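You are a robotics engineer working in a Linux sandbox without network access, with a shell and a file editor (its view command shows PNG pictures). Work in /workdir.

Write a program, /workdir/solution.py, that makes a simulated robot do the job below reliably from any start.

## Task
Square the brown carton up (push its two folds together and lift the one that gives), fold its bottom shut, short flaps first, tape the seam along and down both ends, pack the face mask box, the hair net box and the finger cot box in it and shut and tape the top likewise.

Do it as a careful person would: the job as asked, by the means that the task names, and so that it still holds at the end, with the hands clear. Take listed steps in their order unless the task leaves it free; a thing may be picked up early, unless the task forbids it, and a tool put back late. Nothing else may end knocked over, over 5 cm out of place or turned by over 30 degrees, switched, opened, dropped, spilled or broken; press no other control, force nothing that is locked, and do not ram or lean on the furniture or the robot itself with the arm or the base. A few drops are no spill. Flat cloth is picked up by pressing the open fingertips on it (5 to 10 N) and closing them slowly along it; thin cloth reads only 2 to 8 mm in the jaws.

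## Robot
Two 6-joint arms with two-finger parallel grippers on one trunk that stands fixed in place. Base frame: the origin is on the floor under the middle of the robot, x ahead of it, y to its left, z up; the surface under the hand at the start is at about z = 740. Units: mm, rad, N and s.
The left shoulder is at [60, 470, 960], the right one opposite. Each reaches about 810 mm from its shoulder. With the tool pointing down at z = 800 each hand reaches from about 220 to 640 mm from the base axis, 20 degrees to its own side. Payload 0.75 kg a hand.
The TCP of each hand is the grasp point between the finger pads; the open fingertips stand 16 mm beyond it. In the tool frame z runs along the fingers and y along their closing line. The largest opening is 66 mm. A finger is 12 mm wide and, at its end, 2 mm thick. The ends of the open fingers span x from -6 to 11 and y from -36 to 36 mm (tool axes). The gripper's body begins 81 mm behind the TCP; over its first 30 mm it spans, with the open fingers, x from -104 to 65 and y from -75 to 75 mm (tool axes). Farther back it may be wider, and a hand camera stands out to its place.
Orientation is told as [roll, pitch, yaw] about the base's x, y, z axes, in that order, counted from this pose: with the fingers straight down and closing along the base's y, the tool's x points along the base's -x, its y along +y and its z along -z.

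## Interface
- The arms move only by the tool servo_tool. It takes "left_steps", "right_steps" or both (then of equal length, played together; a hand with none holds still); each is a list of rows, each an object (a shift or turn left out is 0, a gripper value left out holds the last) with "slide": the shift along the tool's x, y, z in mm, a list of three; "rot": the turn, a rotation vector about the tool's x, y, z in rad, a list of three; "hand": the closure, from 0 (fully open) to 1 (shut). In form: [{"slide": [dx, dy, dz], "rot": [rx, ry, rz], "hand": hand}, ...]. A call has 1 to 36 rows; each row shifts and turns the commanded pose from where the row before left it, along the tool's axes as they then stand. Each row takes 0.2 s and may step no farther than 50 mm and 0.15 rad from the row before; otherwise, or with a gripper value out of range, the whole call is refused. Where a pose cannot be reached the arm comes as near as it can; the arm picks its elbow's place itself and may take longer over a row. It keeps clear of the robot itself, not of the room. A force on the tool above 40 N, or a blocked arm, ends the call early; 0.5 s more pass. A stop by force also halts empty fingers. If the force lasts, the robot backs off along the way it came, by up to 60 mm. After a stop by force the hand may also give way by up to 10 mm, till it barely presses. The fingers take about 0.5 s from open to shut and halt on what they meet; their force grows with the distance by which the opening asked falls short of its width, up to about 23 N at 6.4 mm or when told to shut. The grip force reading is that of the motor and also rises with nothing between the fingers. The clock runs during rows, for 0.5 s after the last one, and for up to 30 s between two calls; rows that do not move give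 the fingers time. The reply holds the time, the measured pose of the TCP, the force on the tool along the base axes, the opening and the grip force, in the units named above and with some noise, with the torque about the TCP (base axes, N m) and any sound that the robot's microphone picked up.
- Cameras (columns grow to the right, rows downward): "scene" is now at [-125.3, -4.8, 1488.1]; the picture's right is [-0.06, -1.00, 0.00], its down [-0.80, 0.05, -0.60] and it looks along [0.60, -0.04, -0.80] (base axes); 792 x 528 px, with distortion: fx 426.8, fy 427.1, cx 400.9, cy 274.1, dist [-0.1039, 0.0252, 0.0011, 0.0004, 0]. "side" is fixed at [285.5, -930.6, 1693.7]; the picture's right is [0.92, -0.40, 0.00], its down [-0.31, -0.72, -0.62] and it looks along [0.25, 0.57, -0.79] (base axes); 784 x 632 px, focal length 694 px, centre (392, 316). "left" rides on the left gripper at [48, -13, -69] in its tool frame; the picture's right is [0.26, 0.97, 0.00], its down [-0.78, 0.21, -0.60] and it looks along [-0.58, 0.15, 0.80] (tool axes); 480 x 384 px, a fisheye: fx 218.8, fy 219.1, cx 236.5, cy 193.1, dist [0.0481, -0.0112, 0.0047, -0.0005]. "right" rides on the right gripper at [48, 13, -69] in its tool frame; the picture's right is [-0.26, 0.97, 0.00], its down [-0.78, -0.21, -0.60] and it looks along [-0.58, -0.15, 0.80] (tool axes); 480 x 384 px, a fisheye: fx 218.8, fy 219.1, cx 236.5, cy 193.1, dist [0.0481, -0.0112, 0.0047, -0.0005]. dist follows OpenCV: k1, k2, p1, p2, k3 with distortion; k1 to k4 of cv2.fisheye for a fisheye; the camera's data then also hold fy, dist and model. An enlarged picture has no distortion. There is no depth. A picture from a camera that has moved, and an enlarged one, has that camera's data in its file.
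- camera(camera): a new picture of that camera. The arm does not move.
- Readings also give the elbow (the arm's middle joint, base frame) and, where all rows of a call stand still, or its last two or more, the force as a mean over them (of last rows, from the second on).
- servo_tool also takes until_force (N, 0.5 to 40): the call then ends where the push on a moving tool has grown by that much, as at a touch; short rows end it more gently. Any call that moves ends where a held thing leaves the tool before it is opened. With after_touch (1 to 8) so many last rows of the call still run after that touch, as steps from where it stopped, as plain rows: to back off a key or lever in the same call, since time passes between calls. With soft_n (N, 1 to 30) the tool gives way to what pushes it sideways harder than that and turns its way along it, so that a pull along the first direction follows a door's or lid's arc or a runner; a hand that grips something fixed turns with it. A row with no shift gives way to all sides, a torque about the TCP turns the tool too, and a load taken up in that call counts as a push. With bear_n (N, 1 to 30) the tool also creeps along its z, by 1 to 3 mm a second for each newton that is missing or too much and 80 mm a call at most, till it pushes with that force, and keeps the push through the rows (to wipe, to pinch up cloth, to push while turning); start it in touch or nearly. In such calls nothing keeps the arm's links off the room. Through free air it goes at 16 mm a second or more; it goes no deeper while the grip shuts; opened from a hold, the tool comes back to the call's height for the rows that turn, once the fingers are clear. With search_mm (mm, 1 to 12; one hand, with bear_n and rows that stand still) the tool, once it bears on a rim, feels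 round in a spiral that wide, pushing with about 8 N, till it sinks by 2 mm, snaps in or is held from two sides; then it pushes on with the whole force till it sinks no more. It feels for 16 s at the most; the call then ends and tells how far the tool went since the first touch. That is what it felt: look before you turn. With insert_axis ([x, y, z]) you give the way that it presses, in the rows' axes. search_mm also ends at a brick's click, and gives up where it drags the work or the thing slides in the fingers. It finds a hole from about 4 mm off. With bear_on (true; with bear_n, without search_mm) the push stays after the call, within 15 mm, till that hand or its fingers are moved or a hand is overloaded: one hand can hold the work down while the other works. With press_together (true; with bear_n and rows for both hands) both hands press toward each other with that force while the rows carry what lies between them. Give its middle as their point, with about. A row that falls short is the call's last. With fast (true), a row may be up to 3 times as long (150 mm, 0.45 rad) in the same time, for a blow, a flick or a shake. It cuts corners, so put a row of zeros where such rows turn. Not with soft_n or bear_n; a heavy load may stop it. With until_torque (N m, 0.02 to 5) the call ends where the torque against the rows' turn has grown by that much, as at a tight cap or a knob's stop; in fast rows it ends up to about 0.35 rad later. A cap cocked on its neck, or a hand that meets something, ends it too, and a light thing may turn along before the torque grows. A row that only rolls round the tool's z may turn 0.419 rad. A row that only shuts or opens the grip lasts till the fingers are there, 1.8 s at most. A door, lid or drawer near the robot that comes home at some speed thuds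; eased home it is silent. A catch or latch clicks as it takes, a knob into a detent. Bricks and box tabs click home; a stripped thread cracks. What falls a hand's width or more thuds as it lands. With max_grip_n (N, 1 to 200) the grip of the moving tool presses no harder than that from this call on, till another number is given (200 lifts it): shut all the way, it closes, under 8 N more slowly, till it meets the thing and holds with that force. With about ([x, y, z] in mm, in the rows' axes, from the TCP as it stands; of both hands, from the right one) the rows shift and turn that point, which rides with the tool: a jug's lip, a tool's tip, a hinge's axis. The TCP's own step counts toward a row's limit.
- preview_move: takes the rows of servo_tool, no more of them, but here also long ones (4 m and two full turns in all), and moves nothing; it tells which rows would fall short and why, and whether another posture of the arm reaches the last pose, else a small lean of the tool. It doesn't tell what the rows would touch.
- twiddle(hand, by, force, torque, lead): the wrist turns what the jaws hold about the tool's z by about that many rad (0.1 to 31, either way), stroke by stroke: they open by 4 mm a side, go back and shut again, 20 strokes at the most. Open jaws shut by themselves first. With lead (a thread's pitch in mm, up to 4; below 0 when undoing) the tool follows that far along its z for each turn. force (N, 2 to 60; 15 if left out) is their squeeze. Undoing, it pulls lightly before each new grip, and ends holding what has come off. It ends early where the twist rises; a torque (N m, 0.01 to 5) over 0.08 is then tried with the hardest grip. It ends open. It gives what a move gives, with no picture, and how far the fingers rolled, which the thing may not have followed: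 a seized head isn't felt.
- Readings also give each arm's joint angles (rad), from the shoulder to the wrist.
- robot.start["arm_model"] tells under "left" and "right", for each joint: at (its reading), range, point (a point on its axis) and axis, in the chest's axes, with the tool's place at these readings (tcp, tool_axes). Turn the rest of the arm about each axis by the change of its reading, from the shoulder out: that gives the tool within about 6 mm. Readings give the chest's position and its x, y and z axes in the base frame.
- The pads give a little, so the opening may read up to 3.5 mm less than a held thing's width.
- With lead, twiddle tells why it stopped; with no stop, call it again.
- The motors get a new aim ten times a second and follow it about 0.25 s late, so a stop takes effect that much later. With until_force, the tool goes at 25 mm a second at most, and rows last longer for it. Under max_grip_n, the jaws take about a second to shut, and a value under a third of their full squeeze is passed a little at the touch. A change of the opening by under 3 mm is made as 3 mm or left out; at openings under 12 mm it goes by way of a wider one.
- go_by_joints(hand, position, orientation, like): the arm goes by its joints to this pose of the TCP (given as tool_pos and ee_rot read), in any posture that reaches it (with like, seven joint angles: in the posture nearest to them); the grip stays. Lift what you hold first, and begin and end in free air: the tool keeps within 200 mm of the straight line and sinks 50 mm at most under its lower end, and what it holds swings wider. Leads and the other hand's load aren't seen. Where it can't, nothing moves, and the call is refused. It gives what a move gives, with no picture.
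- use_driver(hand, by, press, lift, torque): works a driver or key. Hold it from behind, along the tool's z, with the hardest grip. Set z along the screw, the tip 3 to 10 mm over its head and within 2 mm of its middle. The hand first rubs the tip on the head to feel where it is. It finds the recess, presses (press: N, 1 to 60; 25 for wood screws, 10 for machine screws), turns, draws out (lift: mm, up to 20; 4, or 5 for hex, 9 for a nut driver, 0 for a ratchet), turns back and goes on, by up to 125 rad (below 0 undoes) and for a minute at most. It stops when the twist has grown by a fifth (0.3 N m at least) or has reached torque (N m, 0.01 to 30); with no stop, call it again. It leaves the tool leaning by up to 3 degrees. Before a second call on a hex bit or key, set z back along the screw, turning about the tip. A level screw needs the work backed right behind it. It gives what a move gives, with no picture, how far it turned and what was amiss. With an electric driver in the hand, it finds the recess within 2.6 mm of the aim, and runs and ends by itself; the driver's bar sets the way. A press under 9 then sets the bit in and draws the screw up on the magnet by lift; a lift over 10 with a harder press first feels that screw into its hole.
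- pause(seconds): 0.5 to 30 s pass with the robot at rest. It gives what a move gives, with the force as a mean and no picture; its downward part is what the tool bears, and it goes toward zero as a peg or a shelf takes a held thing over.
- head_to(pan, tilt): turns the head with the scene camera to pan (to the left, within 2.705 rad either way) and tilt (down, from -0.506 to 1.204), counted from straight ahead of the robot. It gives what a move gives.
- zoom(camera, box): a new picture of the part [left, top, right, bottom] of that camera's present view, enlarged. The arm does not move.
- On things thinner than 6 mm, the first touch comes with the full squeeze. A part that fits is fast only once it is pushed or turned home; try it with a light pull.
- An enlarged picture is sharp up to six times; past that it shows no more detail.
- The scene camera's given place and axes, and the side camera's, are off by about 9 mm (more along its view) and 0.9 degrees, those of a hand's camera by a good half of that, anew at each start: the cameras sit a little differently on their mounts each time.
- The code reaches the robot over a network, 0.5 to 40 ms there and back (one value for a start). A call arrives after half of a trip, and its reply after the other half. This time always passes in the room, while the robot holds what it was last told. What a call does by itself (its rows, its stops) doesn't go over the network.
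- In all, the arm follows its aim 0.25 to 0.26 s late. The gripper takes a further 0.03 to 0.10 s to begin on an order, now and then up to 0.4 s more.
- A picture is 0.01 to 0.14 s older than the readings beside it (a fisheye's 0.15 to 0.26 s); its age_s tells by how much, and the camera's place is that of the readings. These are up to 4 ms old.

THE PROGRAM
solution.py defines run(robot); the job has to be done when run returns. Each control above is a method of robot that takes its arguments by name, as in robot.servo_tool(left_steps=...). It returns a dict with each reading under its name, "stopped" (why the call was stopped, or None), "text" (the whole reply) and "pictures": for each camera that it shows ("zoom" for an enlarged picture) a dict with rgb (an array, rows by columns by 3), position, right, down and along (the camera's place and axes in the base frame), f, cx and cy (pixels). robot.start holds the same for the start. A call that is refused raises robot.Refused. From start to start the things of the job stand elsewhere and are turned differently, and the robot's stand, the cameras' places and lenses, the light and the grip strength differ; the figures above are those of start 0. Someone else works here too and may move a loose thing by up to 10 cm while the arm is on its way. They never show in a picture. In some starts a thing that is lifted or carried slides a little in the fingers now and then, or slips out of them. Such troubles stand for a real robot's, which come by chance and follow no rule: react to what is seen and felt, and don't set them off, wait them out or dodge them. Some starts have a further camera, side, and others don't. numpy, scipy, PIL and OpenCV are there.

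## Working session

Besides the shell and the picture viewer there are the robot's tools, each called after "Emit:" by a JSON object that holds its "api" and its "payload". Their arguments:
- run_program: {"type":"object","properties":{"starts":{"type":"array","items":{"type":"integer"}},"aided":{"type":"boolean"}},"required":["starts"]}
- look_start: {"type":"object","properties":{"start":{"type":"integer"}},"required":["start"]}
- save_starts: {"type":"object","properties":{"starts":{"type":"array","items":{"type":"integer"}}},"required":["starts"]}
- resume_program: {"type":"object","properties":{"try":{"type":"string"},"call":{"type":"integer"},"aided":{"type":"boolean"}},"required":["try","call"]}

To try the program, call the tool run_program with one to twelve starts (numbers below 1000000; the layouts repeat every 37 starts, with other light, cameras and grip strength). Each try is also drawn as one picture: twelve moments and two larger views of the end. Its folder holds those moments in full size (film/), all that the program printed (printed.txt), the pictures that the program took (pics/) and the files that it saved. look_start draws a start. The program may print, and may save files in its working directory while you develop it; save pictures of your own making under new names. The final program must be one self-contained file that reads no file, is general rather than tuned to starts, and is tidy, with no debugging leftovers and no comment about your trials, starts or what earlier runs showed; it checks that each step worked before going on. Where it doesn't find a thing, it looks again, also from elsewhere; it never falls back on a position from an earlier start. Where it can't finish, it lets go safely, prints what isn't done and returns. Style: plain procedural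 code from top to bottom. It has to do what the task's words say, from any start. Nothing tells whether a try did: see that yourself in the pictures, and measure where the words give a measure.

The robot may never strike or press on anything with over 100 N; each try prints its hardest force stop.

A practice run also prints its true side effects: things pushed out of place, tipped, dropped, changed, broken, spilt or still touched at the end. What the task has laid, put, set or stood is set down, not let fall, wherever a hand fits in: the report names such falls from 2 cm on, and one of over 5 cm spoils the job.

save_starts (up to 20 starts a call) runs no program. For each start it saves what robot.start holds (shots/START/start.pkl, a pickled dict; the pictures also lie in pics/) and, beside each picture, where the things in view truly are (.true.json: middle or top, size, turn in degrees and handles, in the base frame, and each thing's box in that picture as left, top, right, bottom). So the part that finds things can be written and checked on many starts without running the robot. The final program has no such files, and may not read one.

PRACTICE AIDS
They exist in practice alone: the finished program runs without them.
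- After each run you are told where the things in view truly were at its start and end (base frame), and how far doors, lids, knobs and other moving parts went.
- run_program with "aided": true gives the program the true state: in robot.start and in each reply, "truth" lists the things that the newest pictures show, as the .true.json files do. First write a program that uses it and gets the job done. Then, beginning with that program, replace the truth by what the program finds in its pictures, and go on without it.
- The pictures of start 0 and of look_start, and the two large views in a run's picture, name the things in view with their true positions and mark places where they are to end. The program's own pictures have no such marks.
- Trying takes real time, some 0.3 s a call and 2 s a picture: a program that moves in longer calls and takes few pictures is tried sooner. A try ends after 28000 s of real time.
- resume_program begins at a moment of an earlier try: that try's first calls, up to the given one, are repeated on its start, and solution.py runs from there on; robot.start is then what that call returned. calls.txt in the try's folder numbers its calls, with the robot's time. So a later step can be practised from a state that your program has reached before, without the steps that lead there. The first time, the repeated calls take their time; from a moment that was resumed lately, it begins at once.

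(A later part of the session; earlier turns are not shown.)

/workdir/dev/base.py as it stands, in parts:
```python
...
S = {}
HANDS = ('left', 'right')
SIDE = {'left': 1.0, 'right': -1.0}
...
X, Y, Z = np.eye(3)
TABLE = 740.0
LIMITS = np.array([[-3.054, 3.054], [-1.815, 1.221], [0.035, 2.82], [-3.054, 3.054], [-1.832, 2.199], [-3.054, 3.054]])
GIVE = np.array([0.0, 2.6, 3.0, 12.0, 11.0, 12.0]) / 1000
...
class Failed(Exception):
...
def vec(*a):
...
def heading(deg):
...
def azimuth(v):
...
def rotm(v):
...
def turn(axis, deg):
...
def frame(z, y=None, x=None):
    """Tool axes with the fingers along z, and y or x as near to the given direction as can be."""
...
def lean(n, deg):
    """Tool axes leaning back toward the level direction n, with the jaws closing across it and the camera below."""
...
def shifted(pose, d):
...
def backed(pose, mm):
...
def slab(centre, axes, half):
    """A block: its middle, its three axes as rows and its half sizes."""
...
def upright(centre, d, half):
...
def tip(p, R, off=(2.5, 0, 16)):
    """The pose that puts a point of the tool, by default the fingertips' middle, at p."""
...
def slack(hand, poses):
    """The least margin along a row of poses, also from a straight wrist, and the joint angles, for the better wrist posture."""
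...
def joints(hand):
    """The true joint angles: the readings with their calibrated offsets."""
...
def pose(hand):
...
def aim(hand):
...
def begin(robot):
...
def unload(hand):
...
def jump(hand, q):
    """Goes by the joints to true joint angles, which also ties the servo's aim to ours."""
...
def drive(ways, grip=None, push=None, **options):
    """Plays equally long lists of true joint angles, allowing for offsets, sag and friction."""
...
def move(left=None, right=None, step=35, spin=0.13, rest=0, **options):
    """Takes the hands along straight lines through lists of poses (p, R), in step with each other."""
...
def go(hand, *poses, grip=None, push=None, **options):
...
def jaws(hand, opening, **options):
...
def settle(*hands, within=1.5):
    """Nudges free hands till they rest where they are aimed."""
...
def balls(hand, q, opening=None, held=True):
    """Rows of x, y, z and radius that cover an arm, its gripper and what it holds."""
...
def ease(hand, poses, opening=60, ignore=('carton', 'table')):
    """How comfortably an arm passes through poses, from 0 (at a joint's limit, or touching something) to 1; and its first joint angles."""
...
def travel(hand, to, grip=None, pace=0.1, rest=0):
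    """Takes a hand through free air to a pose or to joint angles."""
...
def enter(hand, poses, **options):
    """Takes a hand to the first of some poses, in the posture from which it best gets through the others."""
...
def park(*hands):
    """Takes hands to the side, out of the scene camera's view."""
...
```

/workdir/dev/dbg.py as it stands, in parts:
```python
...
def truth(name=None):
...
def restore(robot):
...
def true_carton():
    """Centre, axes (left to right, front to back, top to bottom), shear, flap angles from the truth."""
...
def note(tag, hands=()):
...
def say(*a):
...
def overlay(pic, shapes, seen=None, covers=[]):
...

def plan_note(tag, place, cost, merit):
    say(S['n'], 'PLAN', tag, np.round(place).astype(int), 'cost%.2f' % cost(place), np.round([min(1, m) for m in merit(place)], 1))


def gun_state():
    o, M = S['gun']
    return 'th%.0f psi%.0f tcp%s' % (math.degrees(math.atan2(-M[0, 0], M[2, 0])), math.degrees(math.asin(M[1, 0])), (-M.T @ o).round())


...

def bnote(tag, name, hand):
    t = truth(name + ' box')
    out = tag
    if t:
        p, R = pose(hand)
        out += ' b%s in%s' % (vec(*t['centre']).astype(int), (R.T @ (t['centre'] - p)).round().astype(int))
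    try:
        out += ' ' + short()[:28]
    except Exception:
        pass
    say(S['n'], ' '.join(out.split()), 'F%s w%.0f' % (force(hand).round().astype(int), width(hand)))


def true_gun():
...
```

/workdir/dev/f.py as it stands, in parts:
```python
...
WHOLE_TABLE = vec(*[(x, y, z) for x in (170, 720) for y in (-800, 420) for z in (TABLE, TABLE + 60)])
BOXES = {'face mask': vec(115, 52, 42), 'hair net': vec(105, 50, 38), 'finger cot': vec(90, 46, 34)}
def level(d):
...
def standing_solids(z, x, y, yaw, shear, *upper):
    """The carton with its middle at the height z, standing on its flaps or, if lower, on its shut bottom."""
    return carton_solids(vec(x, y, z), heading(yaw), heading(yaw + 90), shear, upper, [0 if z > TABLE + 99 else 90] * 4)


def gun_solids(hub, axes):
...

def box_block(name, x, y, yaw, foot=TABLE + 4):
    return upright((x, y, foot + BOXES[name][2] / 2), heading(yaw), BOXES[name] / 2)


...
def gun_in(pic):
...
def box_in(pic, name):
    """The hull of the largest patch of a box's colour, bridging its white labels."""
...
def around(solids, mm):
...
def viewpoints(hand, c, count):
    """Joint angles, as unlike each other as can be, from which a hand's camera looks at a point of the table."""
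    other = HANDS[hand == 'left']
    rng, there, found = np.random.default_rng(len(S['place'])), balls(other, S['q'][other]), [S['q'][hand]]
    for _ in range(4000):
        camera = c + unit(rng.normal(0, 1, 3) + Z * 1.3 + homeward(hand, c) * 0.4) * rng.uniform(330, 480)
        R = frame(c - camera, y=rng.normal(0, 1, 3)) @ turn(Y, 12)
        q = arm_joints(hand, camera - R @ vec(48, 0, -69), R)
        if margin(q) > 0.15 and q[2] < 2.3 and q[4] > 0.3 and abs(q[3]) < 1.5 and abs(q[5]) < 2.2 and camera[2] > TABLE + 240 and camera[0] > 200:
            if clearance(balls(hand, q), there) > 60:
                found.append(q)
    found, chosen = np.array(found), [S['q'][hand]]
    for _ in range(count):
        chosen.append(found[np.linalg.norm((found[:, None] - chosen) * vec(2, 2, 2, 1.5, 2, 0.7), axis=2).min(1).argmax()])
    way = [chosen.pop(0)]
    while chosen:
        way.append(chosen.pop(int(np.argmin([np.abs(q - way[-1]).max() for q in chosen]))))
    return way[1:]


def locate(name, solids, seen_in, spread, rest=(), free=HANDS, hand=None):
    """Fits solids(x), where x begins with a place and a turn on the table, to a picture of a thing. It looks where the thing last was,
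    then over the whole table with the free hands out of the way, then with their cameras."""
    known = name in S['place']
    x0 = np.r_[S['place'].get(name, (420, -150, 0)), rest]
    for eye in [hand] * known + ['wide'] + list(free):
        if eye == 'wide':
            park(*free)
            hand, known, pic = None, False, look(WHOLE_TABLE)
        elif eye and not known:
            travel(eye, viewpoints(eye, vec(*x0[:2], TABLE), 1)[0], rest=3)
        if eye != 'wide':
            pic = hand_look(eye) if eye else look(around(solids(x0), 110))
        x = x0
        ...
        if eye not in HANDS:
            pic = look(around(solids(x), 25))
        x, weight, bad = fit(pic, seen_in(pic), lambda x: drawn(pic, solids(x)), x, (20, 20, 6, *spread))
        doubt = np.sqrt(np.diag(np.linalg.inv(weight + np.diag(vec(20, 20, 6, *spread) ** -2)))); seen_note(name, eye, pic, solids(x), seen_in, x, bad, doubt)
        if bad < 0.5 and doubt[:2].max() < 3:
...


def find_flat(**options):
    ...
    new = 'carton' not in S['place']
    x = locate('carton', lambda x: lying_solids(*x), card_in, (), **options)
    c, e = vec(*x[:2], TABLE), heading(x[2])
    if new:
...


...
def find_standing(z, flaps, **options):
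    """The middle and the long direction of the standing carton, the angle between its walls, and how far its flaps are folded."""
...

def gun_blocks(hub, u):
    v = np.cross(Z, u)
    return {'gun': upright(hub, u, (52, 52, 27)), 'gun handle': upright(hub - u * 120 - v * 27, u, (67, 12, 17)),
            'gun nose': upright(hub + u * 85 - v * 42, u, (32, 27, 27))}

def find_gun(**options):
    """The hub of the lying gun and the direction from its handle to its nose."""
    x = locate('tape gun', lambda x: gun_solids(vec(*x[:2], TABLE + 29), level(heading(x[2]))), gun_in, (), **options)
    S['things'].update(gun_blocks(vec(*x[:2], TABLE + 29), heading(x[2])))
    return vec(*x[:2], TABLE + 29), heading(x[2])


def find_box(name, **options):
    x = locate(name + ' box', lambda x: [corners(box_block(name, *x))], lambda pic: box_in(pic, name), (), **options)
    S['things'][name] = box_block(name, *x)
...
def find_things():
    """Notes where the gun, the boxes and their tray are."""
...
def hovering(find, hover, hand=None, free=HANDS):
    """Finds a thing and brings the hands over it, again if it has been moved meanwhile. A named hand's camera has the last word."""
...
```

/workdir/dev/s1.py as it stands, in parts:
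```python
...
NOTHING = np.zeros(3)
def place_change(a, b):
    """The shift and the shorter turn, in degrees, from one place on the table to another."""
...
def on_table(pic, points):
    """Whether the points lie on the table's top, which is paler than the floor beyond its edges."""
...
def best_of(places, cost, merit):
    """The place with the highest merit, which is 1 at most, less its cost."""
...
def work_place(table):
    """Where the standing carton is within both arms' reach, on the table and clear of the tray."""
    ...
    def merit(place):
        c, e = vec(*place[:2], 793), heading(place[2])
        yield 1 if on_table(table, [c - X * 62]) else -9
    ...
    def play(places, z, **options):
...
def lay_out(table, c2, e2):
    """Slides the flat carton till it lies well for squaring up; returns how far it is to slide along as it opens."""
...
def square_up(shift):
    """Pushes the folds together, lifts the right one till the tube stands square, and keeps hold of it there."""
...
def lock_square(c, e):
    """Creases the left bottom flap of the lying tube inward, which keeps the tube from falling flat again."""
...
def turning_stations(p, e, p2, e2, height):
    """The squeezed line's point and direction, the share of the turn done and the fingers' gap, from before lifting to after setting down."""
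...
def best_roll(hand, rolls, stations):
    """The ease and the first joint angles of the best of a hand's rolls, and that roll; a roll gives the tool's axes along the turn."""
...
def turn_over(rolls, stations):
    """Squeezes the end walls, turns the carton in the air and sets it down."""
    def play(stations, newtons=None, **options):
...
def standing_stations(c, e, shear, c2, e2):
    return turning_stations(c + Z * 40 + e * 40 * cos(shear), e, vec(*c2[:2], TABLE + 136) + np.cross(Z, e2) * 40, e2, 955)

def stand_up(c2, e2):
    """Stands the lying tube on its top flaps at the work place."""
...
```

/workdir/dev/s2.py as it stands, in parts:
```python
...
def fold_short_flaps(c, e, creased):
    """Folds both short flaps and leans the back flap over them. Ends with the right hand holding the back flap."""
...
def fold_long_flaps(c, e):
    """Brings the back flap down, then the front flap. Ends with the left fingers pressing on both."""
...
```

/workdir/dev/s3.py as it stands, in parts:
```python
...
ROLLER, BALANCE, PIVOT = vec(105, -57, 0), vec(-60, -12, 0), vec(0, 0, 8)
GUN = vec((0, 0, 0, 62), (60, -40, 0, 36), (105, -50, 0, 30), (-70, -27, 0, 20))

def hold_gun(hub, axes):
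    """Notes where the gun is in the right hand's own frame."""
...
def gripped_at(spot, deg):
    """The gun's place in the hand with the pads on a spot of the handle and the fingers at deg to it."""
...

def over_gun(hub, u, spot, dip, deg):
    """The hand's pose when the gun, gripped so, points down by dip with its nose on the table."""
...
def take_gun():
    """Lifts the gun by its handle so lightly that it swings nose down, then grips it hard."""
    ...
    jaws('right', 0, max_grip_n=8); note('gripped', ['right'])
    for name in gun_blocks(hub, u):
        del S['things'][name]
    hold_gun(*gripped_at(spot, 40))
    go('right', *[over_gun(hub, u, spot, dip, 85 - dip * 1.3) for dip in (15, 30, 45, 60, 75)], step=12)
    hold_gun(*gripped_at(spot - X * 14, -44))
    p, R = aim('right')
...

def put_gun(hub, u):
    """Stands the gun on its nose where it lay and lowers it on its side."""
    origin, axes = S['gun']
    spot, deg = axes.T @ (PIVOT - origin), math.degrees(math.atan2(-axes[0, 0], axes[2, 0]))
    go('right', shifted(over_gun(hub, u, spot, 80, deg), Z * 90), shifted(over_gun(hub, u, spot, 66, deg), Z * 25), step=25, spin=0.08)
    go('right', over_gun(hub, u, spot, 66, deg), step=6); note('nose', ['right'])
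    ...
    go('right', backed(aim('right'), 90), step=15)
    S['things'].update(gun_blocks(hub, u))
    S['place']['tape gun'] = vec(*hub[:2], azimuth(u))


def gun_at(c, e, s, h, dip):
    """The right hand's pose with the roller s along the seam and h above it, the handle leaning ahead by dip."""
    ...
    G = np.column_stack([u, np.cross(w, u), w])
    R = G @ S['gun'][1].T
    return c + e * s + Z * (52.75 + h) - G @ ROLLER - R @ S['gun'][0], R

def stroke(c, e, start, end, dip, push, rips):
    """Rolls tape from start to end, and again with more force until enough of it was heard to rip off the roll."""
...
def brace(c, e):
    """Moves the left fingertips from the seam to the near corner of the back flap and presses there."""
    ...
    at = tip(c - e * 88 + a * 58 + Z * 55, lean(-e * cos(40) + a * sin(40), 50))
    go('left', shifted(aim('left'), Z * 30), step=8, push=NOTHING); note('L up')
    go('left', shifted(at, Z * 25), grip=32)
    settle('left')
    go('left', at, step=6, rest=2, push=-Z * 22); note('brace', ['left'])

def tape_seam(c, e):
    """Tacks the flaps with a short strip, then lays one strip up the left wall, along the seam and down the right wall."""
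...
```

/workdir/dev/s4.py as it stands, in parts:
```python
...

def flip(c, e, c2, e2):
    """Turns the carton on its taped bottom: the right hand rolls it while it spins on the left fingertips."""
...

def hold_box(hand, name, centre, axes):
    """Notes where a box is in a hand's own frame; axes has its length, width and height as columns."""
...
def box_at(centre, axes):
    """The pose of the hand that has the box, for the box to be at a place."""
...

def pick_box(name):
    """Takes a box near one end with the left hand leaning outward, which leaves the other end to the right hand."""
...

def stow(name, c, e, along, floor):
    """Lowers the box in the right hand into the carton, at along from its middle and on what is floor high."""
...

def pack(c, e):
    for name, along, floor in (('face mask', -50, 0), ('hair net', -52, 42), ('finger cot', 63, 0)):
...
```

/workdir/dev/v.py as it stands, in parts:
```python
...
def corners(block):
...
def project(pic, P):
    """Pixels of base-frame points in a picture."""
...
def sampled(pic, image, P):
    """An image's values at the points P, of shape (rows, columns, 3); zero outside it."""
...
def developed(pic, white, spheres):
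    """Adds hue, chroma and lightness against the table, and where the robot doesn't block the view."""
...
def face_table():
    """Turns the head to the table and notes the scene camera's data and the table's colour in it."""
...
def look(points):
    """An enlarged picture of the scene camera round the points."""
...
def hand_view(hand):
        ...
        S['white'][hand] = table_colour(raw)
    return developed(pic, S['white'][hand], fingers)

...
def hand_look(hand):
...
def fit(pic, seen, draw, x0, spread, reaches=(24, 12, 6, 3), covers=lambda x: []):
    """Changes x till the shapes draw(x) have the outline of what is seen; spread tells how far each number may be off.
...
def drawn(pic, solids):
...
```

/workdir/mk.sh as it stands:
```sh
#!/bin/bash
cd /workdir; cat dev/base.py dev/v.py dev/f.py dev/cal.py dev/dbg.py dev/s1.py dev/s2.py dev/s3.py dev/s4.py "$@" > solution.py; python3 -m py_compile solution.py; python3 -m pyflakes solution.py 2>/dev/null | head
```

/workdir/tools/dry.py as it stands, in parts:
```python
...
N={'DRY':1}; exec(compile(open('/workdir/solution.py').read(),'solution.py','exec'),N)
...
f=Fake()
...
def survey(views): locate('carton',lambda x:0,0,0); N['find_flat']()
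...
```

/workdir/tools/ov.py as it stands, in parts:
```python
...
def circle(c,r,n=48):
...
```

View /workdir/view/m.png

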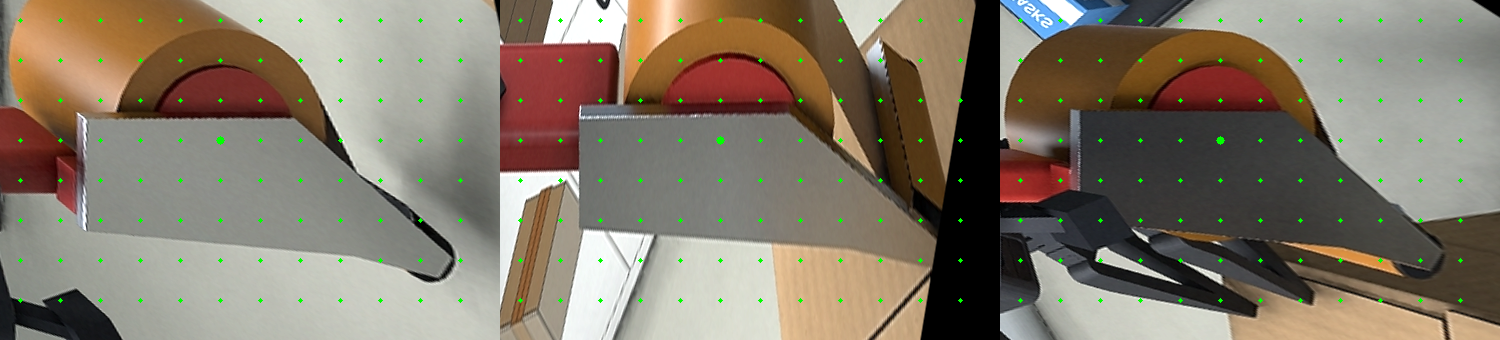

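```bash
cd /workdir; python3 - <<'E'
t=open('dev/f.py').read()
t=t.replace('''def box_block(''','''def gun_covers(hub, axes):
    """The run of tape from the roll to the roller, and the side plate; they hide parts of the roll."""
    strand = vec(*[(u, v, w) for u, v in ((44, 32), (97, -60), (105, -30)) for w in (-24, 25)])
    plate = vec(*[(u, v, w) for u, v in ((-69, 12), (36, 12), (115, -58), (104, -69), (-69, -44)) for w in (-29, -26)])
    return [hub + P @ axes.T for P in (strand, plate)]


def box_block(''')
t=t.replace("def locate(name, solids, seen_in, spread, rest=(), free=HANDS, hand=None):","def locate(name, solids, seen_in, spread=(), rest=(), covers=lambda x: [], free=HANDS, hand=None):")
t=t.replace("x, (20, 20, 6, *spread))\n","x, (20, 20, 6, *spread), covers=lambda x: drawn(pic, covers(x)))\n")
t=t.replace("card_in, (), **options)","card_in, **options)").replace("box_in(pic, name), (), **options)","box_in(pic, name), **options)")
t=t.replace("""    x = locate('tape gun', lambda x: gun_solids(vec(*x[:2], TABLE + 29), level(heading(x[2]))), gun_in, (), **options)
    S['things'].update(gun_blocks(vec(*x[:2], TABLE + 29), heading(x[2])))
    return vec(*x[:2], TABLE + 29), heading(x[2])
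""","""    x = locate('tape gun', lambda x: gun_solids(*lying_gun(x)), gun_in, covers=lambda x: gun_covers(*lying_gun(x))[:1], **options)
    S['things'].update(gun_blocks(x))
    return lying_gun(x)[0], heading(x[2])
""")
t=t.replace("""def gun_blocks(hub, u):
    v = np.cross(Z, u)
""","""def lying_gun(place):
    return vec(*place[:2], TABLE + 29), level(heading(place[2]))


def gun_blocks(place):
    hub, u, v = lying_gun(place)[0], heading(place[2]), heading(place[2] + 90)
""")
open('dev/f.py','w').write(t)

t=open('dev/v.py').read()
t=t.replace("""    return developed(pic, S['white'][hand], fingers)""","""    other = HANDS[hand == 'left']
    return developed(pic, S['white'][hand], np.vstack([fingers, balls(other, joints(other), held=False) + vec(0, 0, 0, 10)]))""")
open('dev/v.py','w').write(t)

t=open('dev/s3.py').read()
i,j=t.index('def hold_gun('),t.index('def over_gun(')
t=t[:i]+'''def gun_in_hand(grip):
    """The gun's hub and axes in the tool's frame. A grip is the spot of the handle under the pads,
    the fingers' angle to the handle, and two angles of play."""
    axes = lean(-X, 90 - grip[3]).T @ turn(Z, grip[4]) @ turn(X, grip[5])
    return PIVOT - axes @ grip[:3], axes


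def hold_gun(grip):
    hub, axes = gun_in_hand(grip)
    S['grip'], S['load']['right'], S['point']['right'] = grip, (0.45, hub + axes @ BALANCE), hub + axes @ ROLLER
    S['held']['right'] = np.column_stack([hub + GUN[:, :3] @ axes.T, GUN[:, 3]])


def find_held_gun():
    """Measures how the gun sits in the right hand."""
    def placed(grip):
        hub, axes = gun_in_hand(grip)
        return p + R @ hub, R @ axes

    p, R = pose('right')
    pic, tried = look(around(gun_solids(*placed(S['grip'])), 50)), []
    for deg in (0, -12, 12, -26, 26):
        tried.append(fit(pic, gun_in(pic), lambda x: drawn(pic, gun_solids(*placed(x))), S['grip'] * (1, 0, 1, 1, 0, 0) + (0, -27, 0, deg, 0, 0),
                         (10, 4, 4, 6, 1.2, 2), (48, 24, 12, 6, 3), lambda x: drawn(pic, gun_covers(*placed(x)))))
        if tried[-1][2] < 0.35:
            break
    grip, _, bad = min(tried, key=lambda t: t[2]); gun_note(pic, grip, bad, placed)
    if bad > 0.6:
        raise Failed('the tape gun cannot be seen in the hand')
    hold_gun(grip)


'''+t[j:]
t=t.replace("    for name in gun_blocks(hub, u):\n","    if not 15 < width('right') < 30:\n        raise Failed('the tape gun was missed')\n    for name in gun_blocks(S['place']['tape gun']):\n")
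t=t.replace("hold_gun(*gripped_at(spot, 40))","hold_gun(vec(*spot, 40, 0, 0))").replace("hold_gun(*gripped_at(spot - X * 14, -44))","hold_gun(vec(*spot - X * 14, -44, 0, 0))")
t=t.replace('''def put_gun(hub, u):
    """Stands the gun on its nose where it lay and lowers it on its side."""
    origin, axes = S['gun']
    spot, deg = axes.T @ (PIVOT - origin), math.degrees(math.atan2(-axes[0, 0], axes[2, 0]))
''','''def put_gun(place):
    """Stands the gun on its nose and lowers it on its side."""
    find_held_gun()
    hub, u, spot, deg = lying_gun(place)[0], heading(place[2]), S['grip'][:3], S['grip'][3]
''')
t=t.replace("""    S['things'].update(gun_blocks(hub, u))
    S['place']['tape gun'] = vec(*hub[:2], azimuth(u))
""","""    S['things'].update(gun_blocks(place))
    S['place']['tape gun'] = vec(*place)
""")
t=t.replace("""    R = G @ S['gun'][1].T
    return c + e * s + Z * (52.75 + h) - G @ ROLLER - R @ S['gun'][0], R""","""    hub, axes = gun_in_hand(S['grip'])
    return c + e * s + Z * (52.75 + h) - G @ (ROLLER + axes.T @ hub), G @ axes.T""")
i=t.index('def tape_seam(')
t=t[:i]+'''def carry_gun(c, e, *stations, step=25):
    go('right', *[gun_at(c, e, *s) for s in stations], step=step, spin=0.08, rest=2)


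def tack(c, e):
    """Joins the long flaps by a short strip, so that the left hand can leave the seam."""
    carry_gun(c, e, (240, 50, 20), (-35, 55, 45))
    find_held_gun()
    stroke(c, e, vec(-40, 4), vec(95, 4), 45, -Z * 5, 4)


def lay_strip(c, e):
    """Lays one strip up the left wall, along the seam and down the right wall, while the left hand keeps the carton from sliding."""
    carry_gun(c, e, (60, 130, 30))
    find_held_gun()
    brace(c, e)
    carry_gun(c, e, (-100, 70, 0), (-165, 45, -8))
    find_held_gun()
    carry_gun(c, e, (-165, -30, -8), step=15)
    stroke(c, e, vec(-124, -32), vec(-124, -2), -8, e * 7.5, 2)
    carry_gun(c, e, (-155, -2, -8), (-150, 34, 0), step=12)
    stroke(c, e, vec(-104, 11), vec(126, 11), 10, -Z * 5, 8)
    carry_gun(c, e, (130, 42, 30), (145, 42, 84), step=20)
    find_held_gun()
    carry_gun(c, e, (160, 25, 84), step=12)
    stroke(c, e, vec(136, 2), vec(136, -32), 84, -e * 5.5, 2)
    carry_gun(c, e, (240, -10, 50), (260, 40, 20), step=20)
    go('left', shifted(aim('left'), Z * 40), step=10, push=NOTHING)


def tape_run(pic, start, along, across, length):
    """The share of a line on the carton on which the picture shows tape."""
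    P = start + np.arange(6, length, 4)[:, None, None] * along + np.arange(-64, 65, 4)[:, None] * across
    colour = np.log(sampled(pic, pic['smooth'], P) + 5)
    middle, sides = np.median(colour[:, 13:20], 1), [np.median(colour[:, k:k + 5], 1) for k in (0, 28)]
    unlike = np.min([np.linalg.norm(middle - side, axis=1) for side in sides], axis=0); tape_note(pic, P, unlike)
    return np.mean(unlike > 0.12)


def is_taped(c, e):
    """Looks whether tape lies along the seam and down both end walls."""
    a, top = np.cross(Z, e), c + Z * 53
    park(*HANDS)
    runs = [tape_run(look(corners(upright(top, e, (130, 95, 5)))), top - e * 120, e, a, 236)]
    for h in HANDS:
        n = -e * SIDE[h]
        travel(h, tip(top + n * 225 + Z * 50, lean(n, 55)), grip=66, rest=3)
        runs.append(tape_run(hand_look(h), top + n * 123.5 - Z * 6, -Z, a, 36))
    return min(runs) > 0.8


def seal(z, gun_place):
    """Tapes the shut end, on which the left hand presses, and lays the gun down."""
    for again in range(3):
        c, e, _, _ = find_standing(z, [90] * 4, free=['right'])
        take_gun()
        if not again:
            tack(c, e)
        lay_strip(c, e)
        put_gun(gun_place)
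        if is_taped(c, e) or True:
            return
    raise Failed('the tape does not lie along the seam and down both ends')
'''
t=t.replace("""    go('left', shifted(aim('left'), Z * 30), step=8, push=NOTHING); note('L up')
    go('left', shifted(at, Z * 25), grip=32)
""","""    go('left', shifted(aim('left'), Z * 30), step=8, push=NOTHING); note('L up')
    travel('left', shifted(at, Z * 25), grip=32)
""")
open('dev/s3.py','w').write(t)

t=open('dev/s4.py').read()
i,j=t.index('def flip('),t.index('def hold_box(')
t=t[:i]+'''def flipping_rolls(hand):
    """The right hand rolls the carton either way round, while it spins on the left fingertips."""
    if hand == 'left':
        return [lambda e, t: lean(-e, 82)]
    return [lambda e, t, way=way: turn(e, way * 180 * (1 - t)) @ lean(e, 99 - 18 * t) for way in (-1, 1)]


def flipping_stations(c, e, c2, e2):
    return turning_stations(vec(*c[:2], BOTTOM_UP - 24), e, vec(*c2[:2], UPRIGHT + 24), e2, 915)


def gun_rest(table, home, c, e):
    """A place for the gun, its home if that will do, where it is not in the way of turning the carton over."""
    def cost(place):
        return np.linalg.norm(place_change(home, place) * (1, 1, 2)) / 1500 + 0.05 * (place is not home)

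    def merit(place):
        hub, axes = lying_gun(place)
        S['things'].update(gun_blocks(place))
        yield 1 if place is home or on_table(table, [hub + axes @ vec(*p, 0) for p in ((-130, -50), (0, -80), (120, -90), (60, 60))]) else -9
        yield best_roll('right', flipping_rolls('right'), flipping_stations(c, e, c, e)[::2])[0] * 0.75
        yield slack('right', [over_gun(hub, axes[:, 0], vec(-120, -27, 0), *s) for s in ((0, 85), (40, 20), (75, -44))])[0] / 0.15

    place = best_of([home] + [(x, y, 0) for x in range(400, 561, 20) for y in range(-680, -440, 20)], cost, lambda p: [m / 0.75 for m in merit(p)][:0] or merit(p)); plan_note('gun', place, cost, merit)
    S['things'].update(gun_blocks(home))
    return place


def flip(c2, e2):
    """Turns the carton on its taped bottom."""
    park(*HANDS)
    c, e, _, _ = find_standing(BOTTOM_UP, [90] * 4)
    S['things']['carton'] = upright(vec(*c[:2], TABLE), e, (126, 90, 190))
    move([aim('left')], [aim('right')], grip={'left': 0, 'right': 60})
    turn_over({h: flipping_rolls(h) for h in HANDS}, flipping_stations(c, e, c2, e2))
    S['things']['carton'], S['place']['carton'] = upright(vec(*c2[:2], UPRIGHT), e2, (126, 90, 140)), vec(*c2[:2], azimuth(e2))


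'''+t[j:]
t=t.replace("cost, lambda p: [m / 0.75 for m in merit(p)][:0] or merit(p))","cost, merit)").replace("[::2])[0] * 0.75","[::2])[0] / 0.9")
i,j=t.index('def pick_box('),t.index('def stow(')
t=t[:i]+'''def box_grip(name, b, d):
    """The left hand's pose on one end of a box, leaning outward, which leaves the other end to the right hand."""
    grips = [(b + n * 29 + Z * 4, lean(n, tilt)) for tilt in (52, 45, 35) for n in (d, -d)]
    eases = [min(0.8, ease('left', [shifted(g, Z * up) for up in (70, 0)], 66, ('table', 'tray', name))[0]) for g in grips]; say('grips', np.round(eases, 1))
    return grips[int(np.argmax(eases - np.arange(6) // 2 * 0.1))]


def pick_box(name):
    def hover(b, d):
        enter('left', [shifted(box_grip(name, b, d), Z * up) for up in (70, 0)], grip=66, rest=3)

    b, d = hovering(lambda **options: find_box(name, **options), hover, 'left')
    n = d * np.sign(d @ aim('left')[1][:, 0])
    at = b + n * 29 + Z * 4, frame(aim('left')[1][:, 2] - np.cross(Z, n) * (aim('left')[1][:, 2] @ np.cross(Z, n)), x=n)
    go('left', shifted(at, Z * 45))
    settle('left')
    go('left', at, step=10, rest=1)
    settle('left')
    jaws('left', 0, max_grip_n=10); bnote('gripped', name, 'left')
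    if width('left') < 28:
        raise Failed('the %s box was missed' % name)
    del S['things'][name]
    hold_box('left', name, b + np.cross(Z, n) * ((pose('left')[0] - b) @ np.cross(Z, n)), level(n))
    go('left', shifted(at, Z * 90), step=15); bnote('lifted', name, 'left')


def find_held_box(name, hand, pic):
    """Measures where a box is that a hand holds; returns its middle and axes."""
    def placed(x):
        return p + R @ S['box'][0] + axes @ x[:3], axes @ rotm(np.radians(x[3:]))

    def draw(x):
        return drawn(pic, [corners(slab(placed(x)[0], placed(x)[1].T, BOXES[name] / 2))])

    p, R = pose(hand)
    axes = R @ S['box'][1]
    x, _, bad = fit(pic, box_in(pic, name), draw, np.zeros(6), (8, 8, 6, 2, 5, 2)); held_note(name, pic, draw(x), x, bad, placed(x)[0])
    return placed(x * (bad < 0.6))


def hand_over(name):
    """Shows the box to the right hand, which takes it by its free end."""
    def taking(back):
        return centre + axes @ vec(-27 - back, 0, 6 + back * 0.65), axes @ lean(X, 0)

    centre, axes = vec(390, 10, 950), turn(X, 18) @ level(Y)
    travel('left', box_at(centre, axes))
    travel('right', taking(75), grip=66)
    settle(*HANDS)
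    drive({'right': [S['q']['right']] * 2})
    centre, seen_axes = find_held_box(name, 'left', hand_look('right'))
    go('right', taking(40))
    settle('right'); bnote('shown', name, 'left')
    go('right', taking(0), step=10, rest=1)
    settle('right')
    jaws('right', 0, max_grip_n=10); bnote('both', name, 'right')
    if width('right') < 28:
        raise Failed('the right hand missed the %s box' % name)
    hold_box('right', name, centre + axes[:, 1] * ((pose('right')[0] - centre) @ axes[:, 1]), seen_axes)
    unload('left')
    jaws('left', 66)
    go('left', backed(aim('left'), 110), step=20); bnote('taken', name, 'right')


'''+t[j:]
i=t.index('def pack(')
t=t[:i]+'''def pack():
    for name, along, floor in (('face mask', -50, 0), ('hair net', -52, 42), ('finger cot', 63, 0)):
        park(*HANDS)
        c, e, _, _ = find_standing(UPRIGHT, [0] * 4)
        pick_box(name)
        hand_over(name)
        stow(name, c, e, along, floor)
        park('right')
        look(corners(S['things']['carton']))
'''
open('dev/s4.py','w').write(t)

t=open('dev/base.py').read()
t=t.replace("TABLE = 740.0\n","TABLE, UPRIGHT, BOTTOM_UP = 740.0, 793.0, 876.0\n")
open('dev/base.py','w').write(t)
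t=open('dev/s1.py').read()
t=t.replace("TABLE + 136","BOTTOM_UP").replace("vec(*place[:2], 793)","vec(*place[:2], UPRIGHT)")
open('dev/s1.py','w').write(t)
t=open('dev/f.py').read()
t=t.replace("[0 if z > TABLE + 99 else 90] * 4","[90 * (z == UPRIGHT)] * 4").replace("standing on its flaps or, if lower, on its shut bottom","standing on its flaps or on its shut bottom")
open('dev/f.py','w').write(t)

t=open('dev/dbg.py').read()
i,j=t.index('def gun_state'),t.index('def bnote')
t=t[:i]+'''def gun_state(g):
    o, M = g
    return 'th%.0f psi%.0f sp%s' % (math.degrees(math.atan2(-M[0, 0], M[2, 0])), math.degrees(math.asin(M[1, 0])), (M.T @ (PIVOT - o)).round().astype(int))


def gnote(c, e, st):
    try:
        (p, R), (o, M) = pose('right'), true_gun()
        B = np.array([e, np.cross(Z, e), Z])
        cc = true_carton()[0]
        say(S['n'], *np.round(st).astype(int), '>', *(B @ (p + R @ (o + M @ ROLLER) - cc - Z * 52.75)).round().astype(int), gun_state((o, M)).split(' sp')[0], 'c', *(B @ (cc - c)).round().astype(int)[:2])
    except Exception:
        pass


def gun_note(pic, grip, bad, placed):
    out = ''
    try:
        (o, M), (o2, M2) = true_gun(), gun_in_hand(grip)
        out = 'true %s rollerr%s' % (gun_state((o, M)), (M.T @ (o2 + M2 @ ROLLER - o - M @ ROLLER)).round().astype(int))
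    except Exception:
        pass
    say(S['n'], 'GUN', grip.round().astype(int), 'bad%.2f' % bad, out)
    cv2.imwrite('ov_%03d_gun.jpg' % S['n'], overlay(pic, drawn(pic, gun_solids(*placed(grip))), gun_in(pic), drawn(pic, gun_covers(*placed(grip)))))


def tape_note(pic, P, unlike):
    say(S['n'], 'TAPE', *(unlike * 100).astype(int)[::max(1, len(unlike) // 15)], 'min', int(unlike.min() * 100))
    im = pic['rgb'][:, :, ::-1].copy()
    for u in project(pic, P[:, [2, 16, 30]]).reshape(-1, 2):
        cv2.circle(im, np.int32(u), 1, (0, 255, 0), -1)
    cv2.imwrite('ov_%03d_tape.jpg' % S['n'], im)


def held_note(name, pic, shapes, x, bad, centre):
    t = truth(name + ' box')
    say(S['n'], 'HELD', name, x.round().astype(int), 'bad%.2f' % bad, 'err%s' % (centre - t['centre']).round() if t else '')
    cv2.imwrite('ov_%03d_held.jpg' % S['n'], overlay(pic, shapes, box_in(pic, name)))


'''+t[j:]
open('dev/dbg.py','w').write(t)
E
cat > dev/t1.py <<'E'

def prepare():
    S['things']['clutter'] = upright((450, 0, TABLE), X, (300, 900, 70))
    for h in HANDS:
        jump(h, joints(h))
    park(*HANDS)
    face_table()
    views = []
    survey(views)
    find_things()
    table = look(WHOLE_TABLE)
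    S['work'] = work_place(table)
    lay_out(table, *S['work'])
    survey(views)
    find_things()
    S['work'] = work_place(table)
    S['shift'] = lay_out(table, *S['work'])
    S['home'] = S['place']['tape gun']
    S['rest'] = gun_rest(table, S['home'], *S['work'])


def shut(z, creased):
    park(*HANDS)
    c, e, shear, flaps = find_standing(z, (42 * creased, 0, 0, 0))
    fold_short_flaps(c, e, creased)
    fold_long_flaps(c, e)
    park('right')


def test(robot):
    if 'STATE' in globals():
        restore(robot)
        exec(PATCH)
    else:
        begin(robot)
    stages = [prepare, lambda: lock_square(*square_up(S['shift'])), lambda: stand_up(*S['work']), lambda: shut(BOTTOM_UP, True),
              lambda: seal(BOTTOM_UP, S['rest']), lambda: flip(*S['work']), pack, lambda: shut(UPRIGHT, False), lambda: seal(UPRIGHT, S['home']), lambda: park(*HANDS)]
    first = S.get('stage', -1) + 1
    for S['stage'] in range(first, LAST_STAGE + 1):
        say(S.get('n', 0), 'MARK', S['stage'])
        stages[S['stage']]()


LAST_STAGE, PATCH = 9, ''
E
cat > tools/dry_more.py <<'E'
N.update(find_held_gun=lambda:0,tape_run=lambda *a:1,hand_look=lambda h:None,gnote=lambda *a:0,bnote=lambda *a:0,note=lambda *a:0)
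def fhb(name,hand,pic):
    p,R=N['pose'](hand); return p+R@S['box'][0],R@S['box'][1]
N['find_held_box']=fhb
w0=N['width']
def width(h):
    caller=sys._getframe(1).f_code.co_name
    return 22 if caller=='take_gun' else 45 if caller in('pick_box','hand_over') else w0(h)
N['width']=width
E
./mk.sh dev/t1.py; W=150 tools/all.sh FAILED,PLAN\ gun,grips,roll\  0 11
```

```text
#0   File "solution.py", line 1936, in prepare|    survey(views)|    ~~~~~~^^^^^^^|  File "/workdir/tools/dry.py", line 82, in survey|    def survey(views): locate('carton',lambda x:0,0,0); N['find_flat']()|                                                        ~~~~~~~~~~~~~~^^|  File "solution.py", line 825, in find_flat|    x = locate('carton', lambda x: lying_solids(*x), card_in, **options)|
#11   File "solution.py", line 1936, in prepare|    survey(views)|    ~~~~~~^^^^^^^|  File "/workdir/tools/dry.py", line 82, in survey|    def survey(views): locate('carton',lambda x:0,0,0); N['find_flat']()|                                                        ~~~~~~~~~~~~~~^^|  File "solution.py", line 825, in find_flat|    x = locate('carton', lambda x: lying_solids(*x), card_in, **options)|
```

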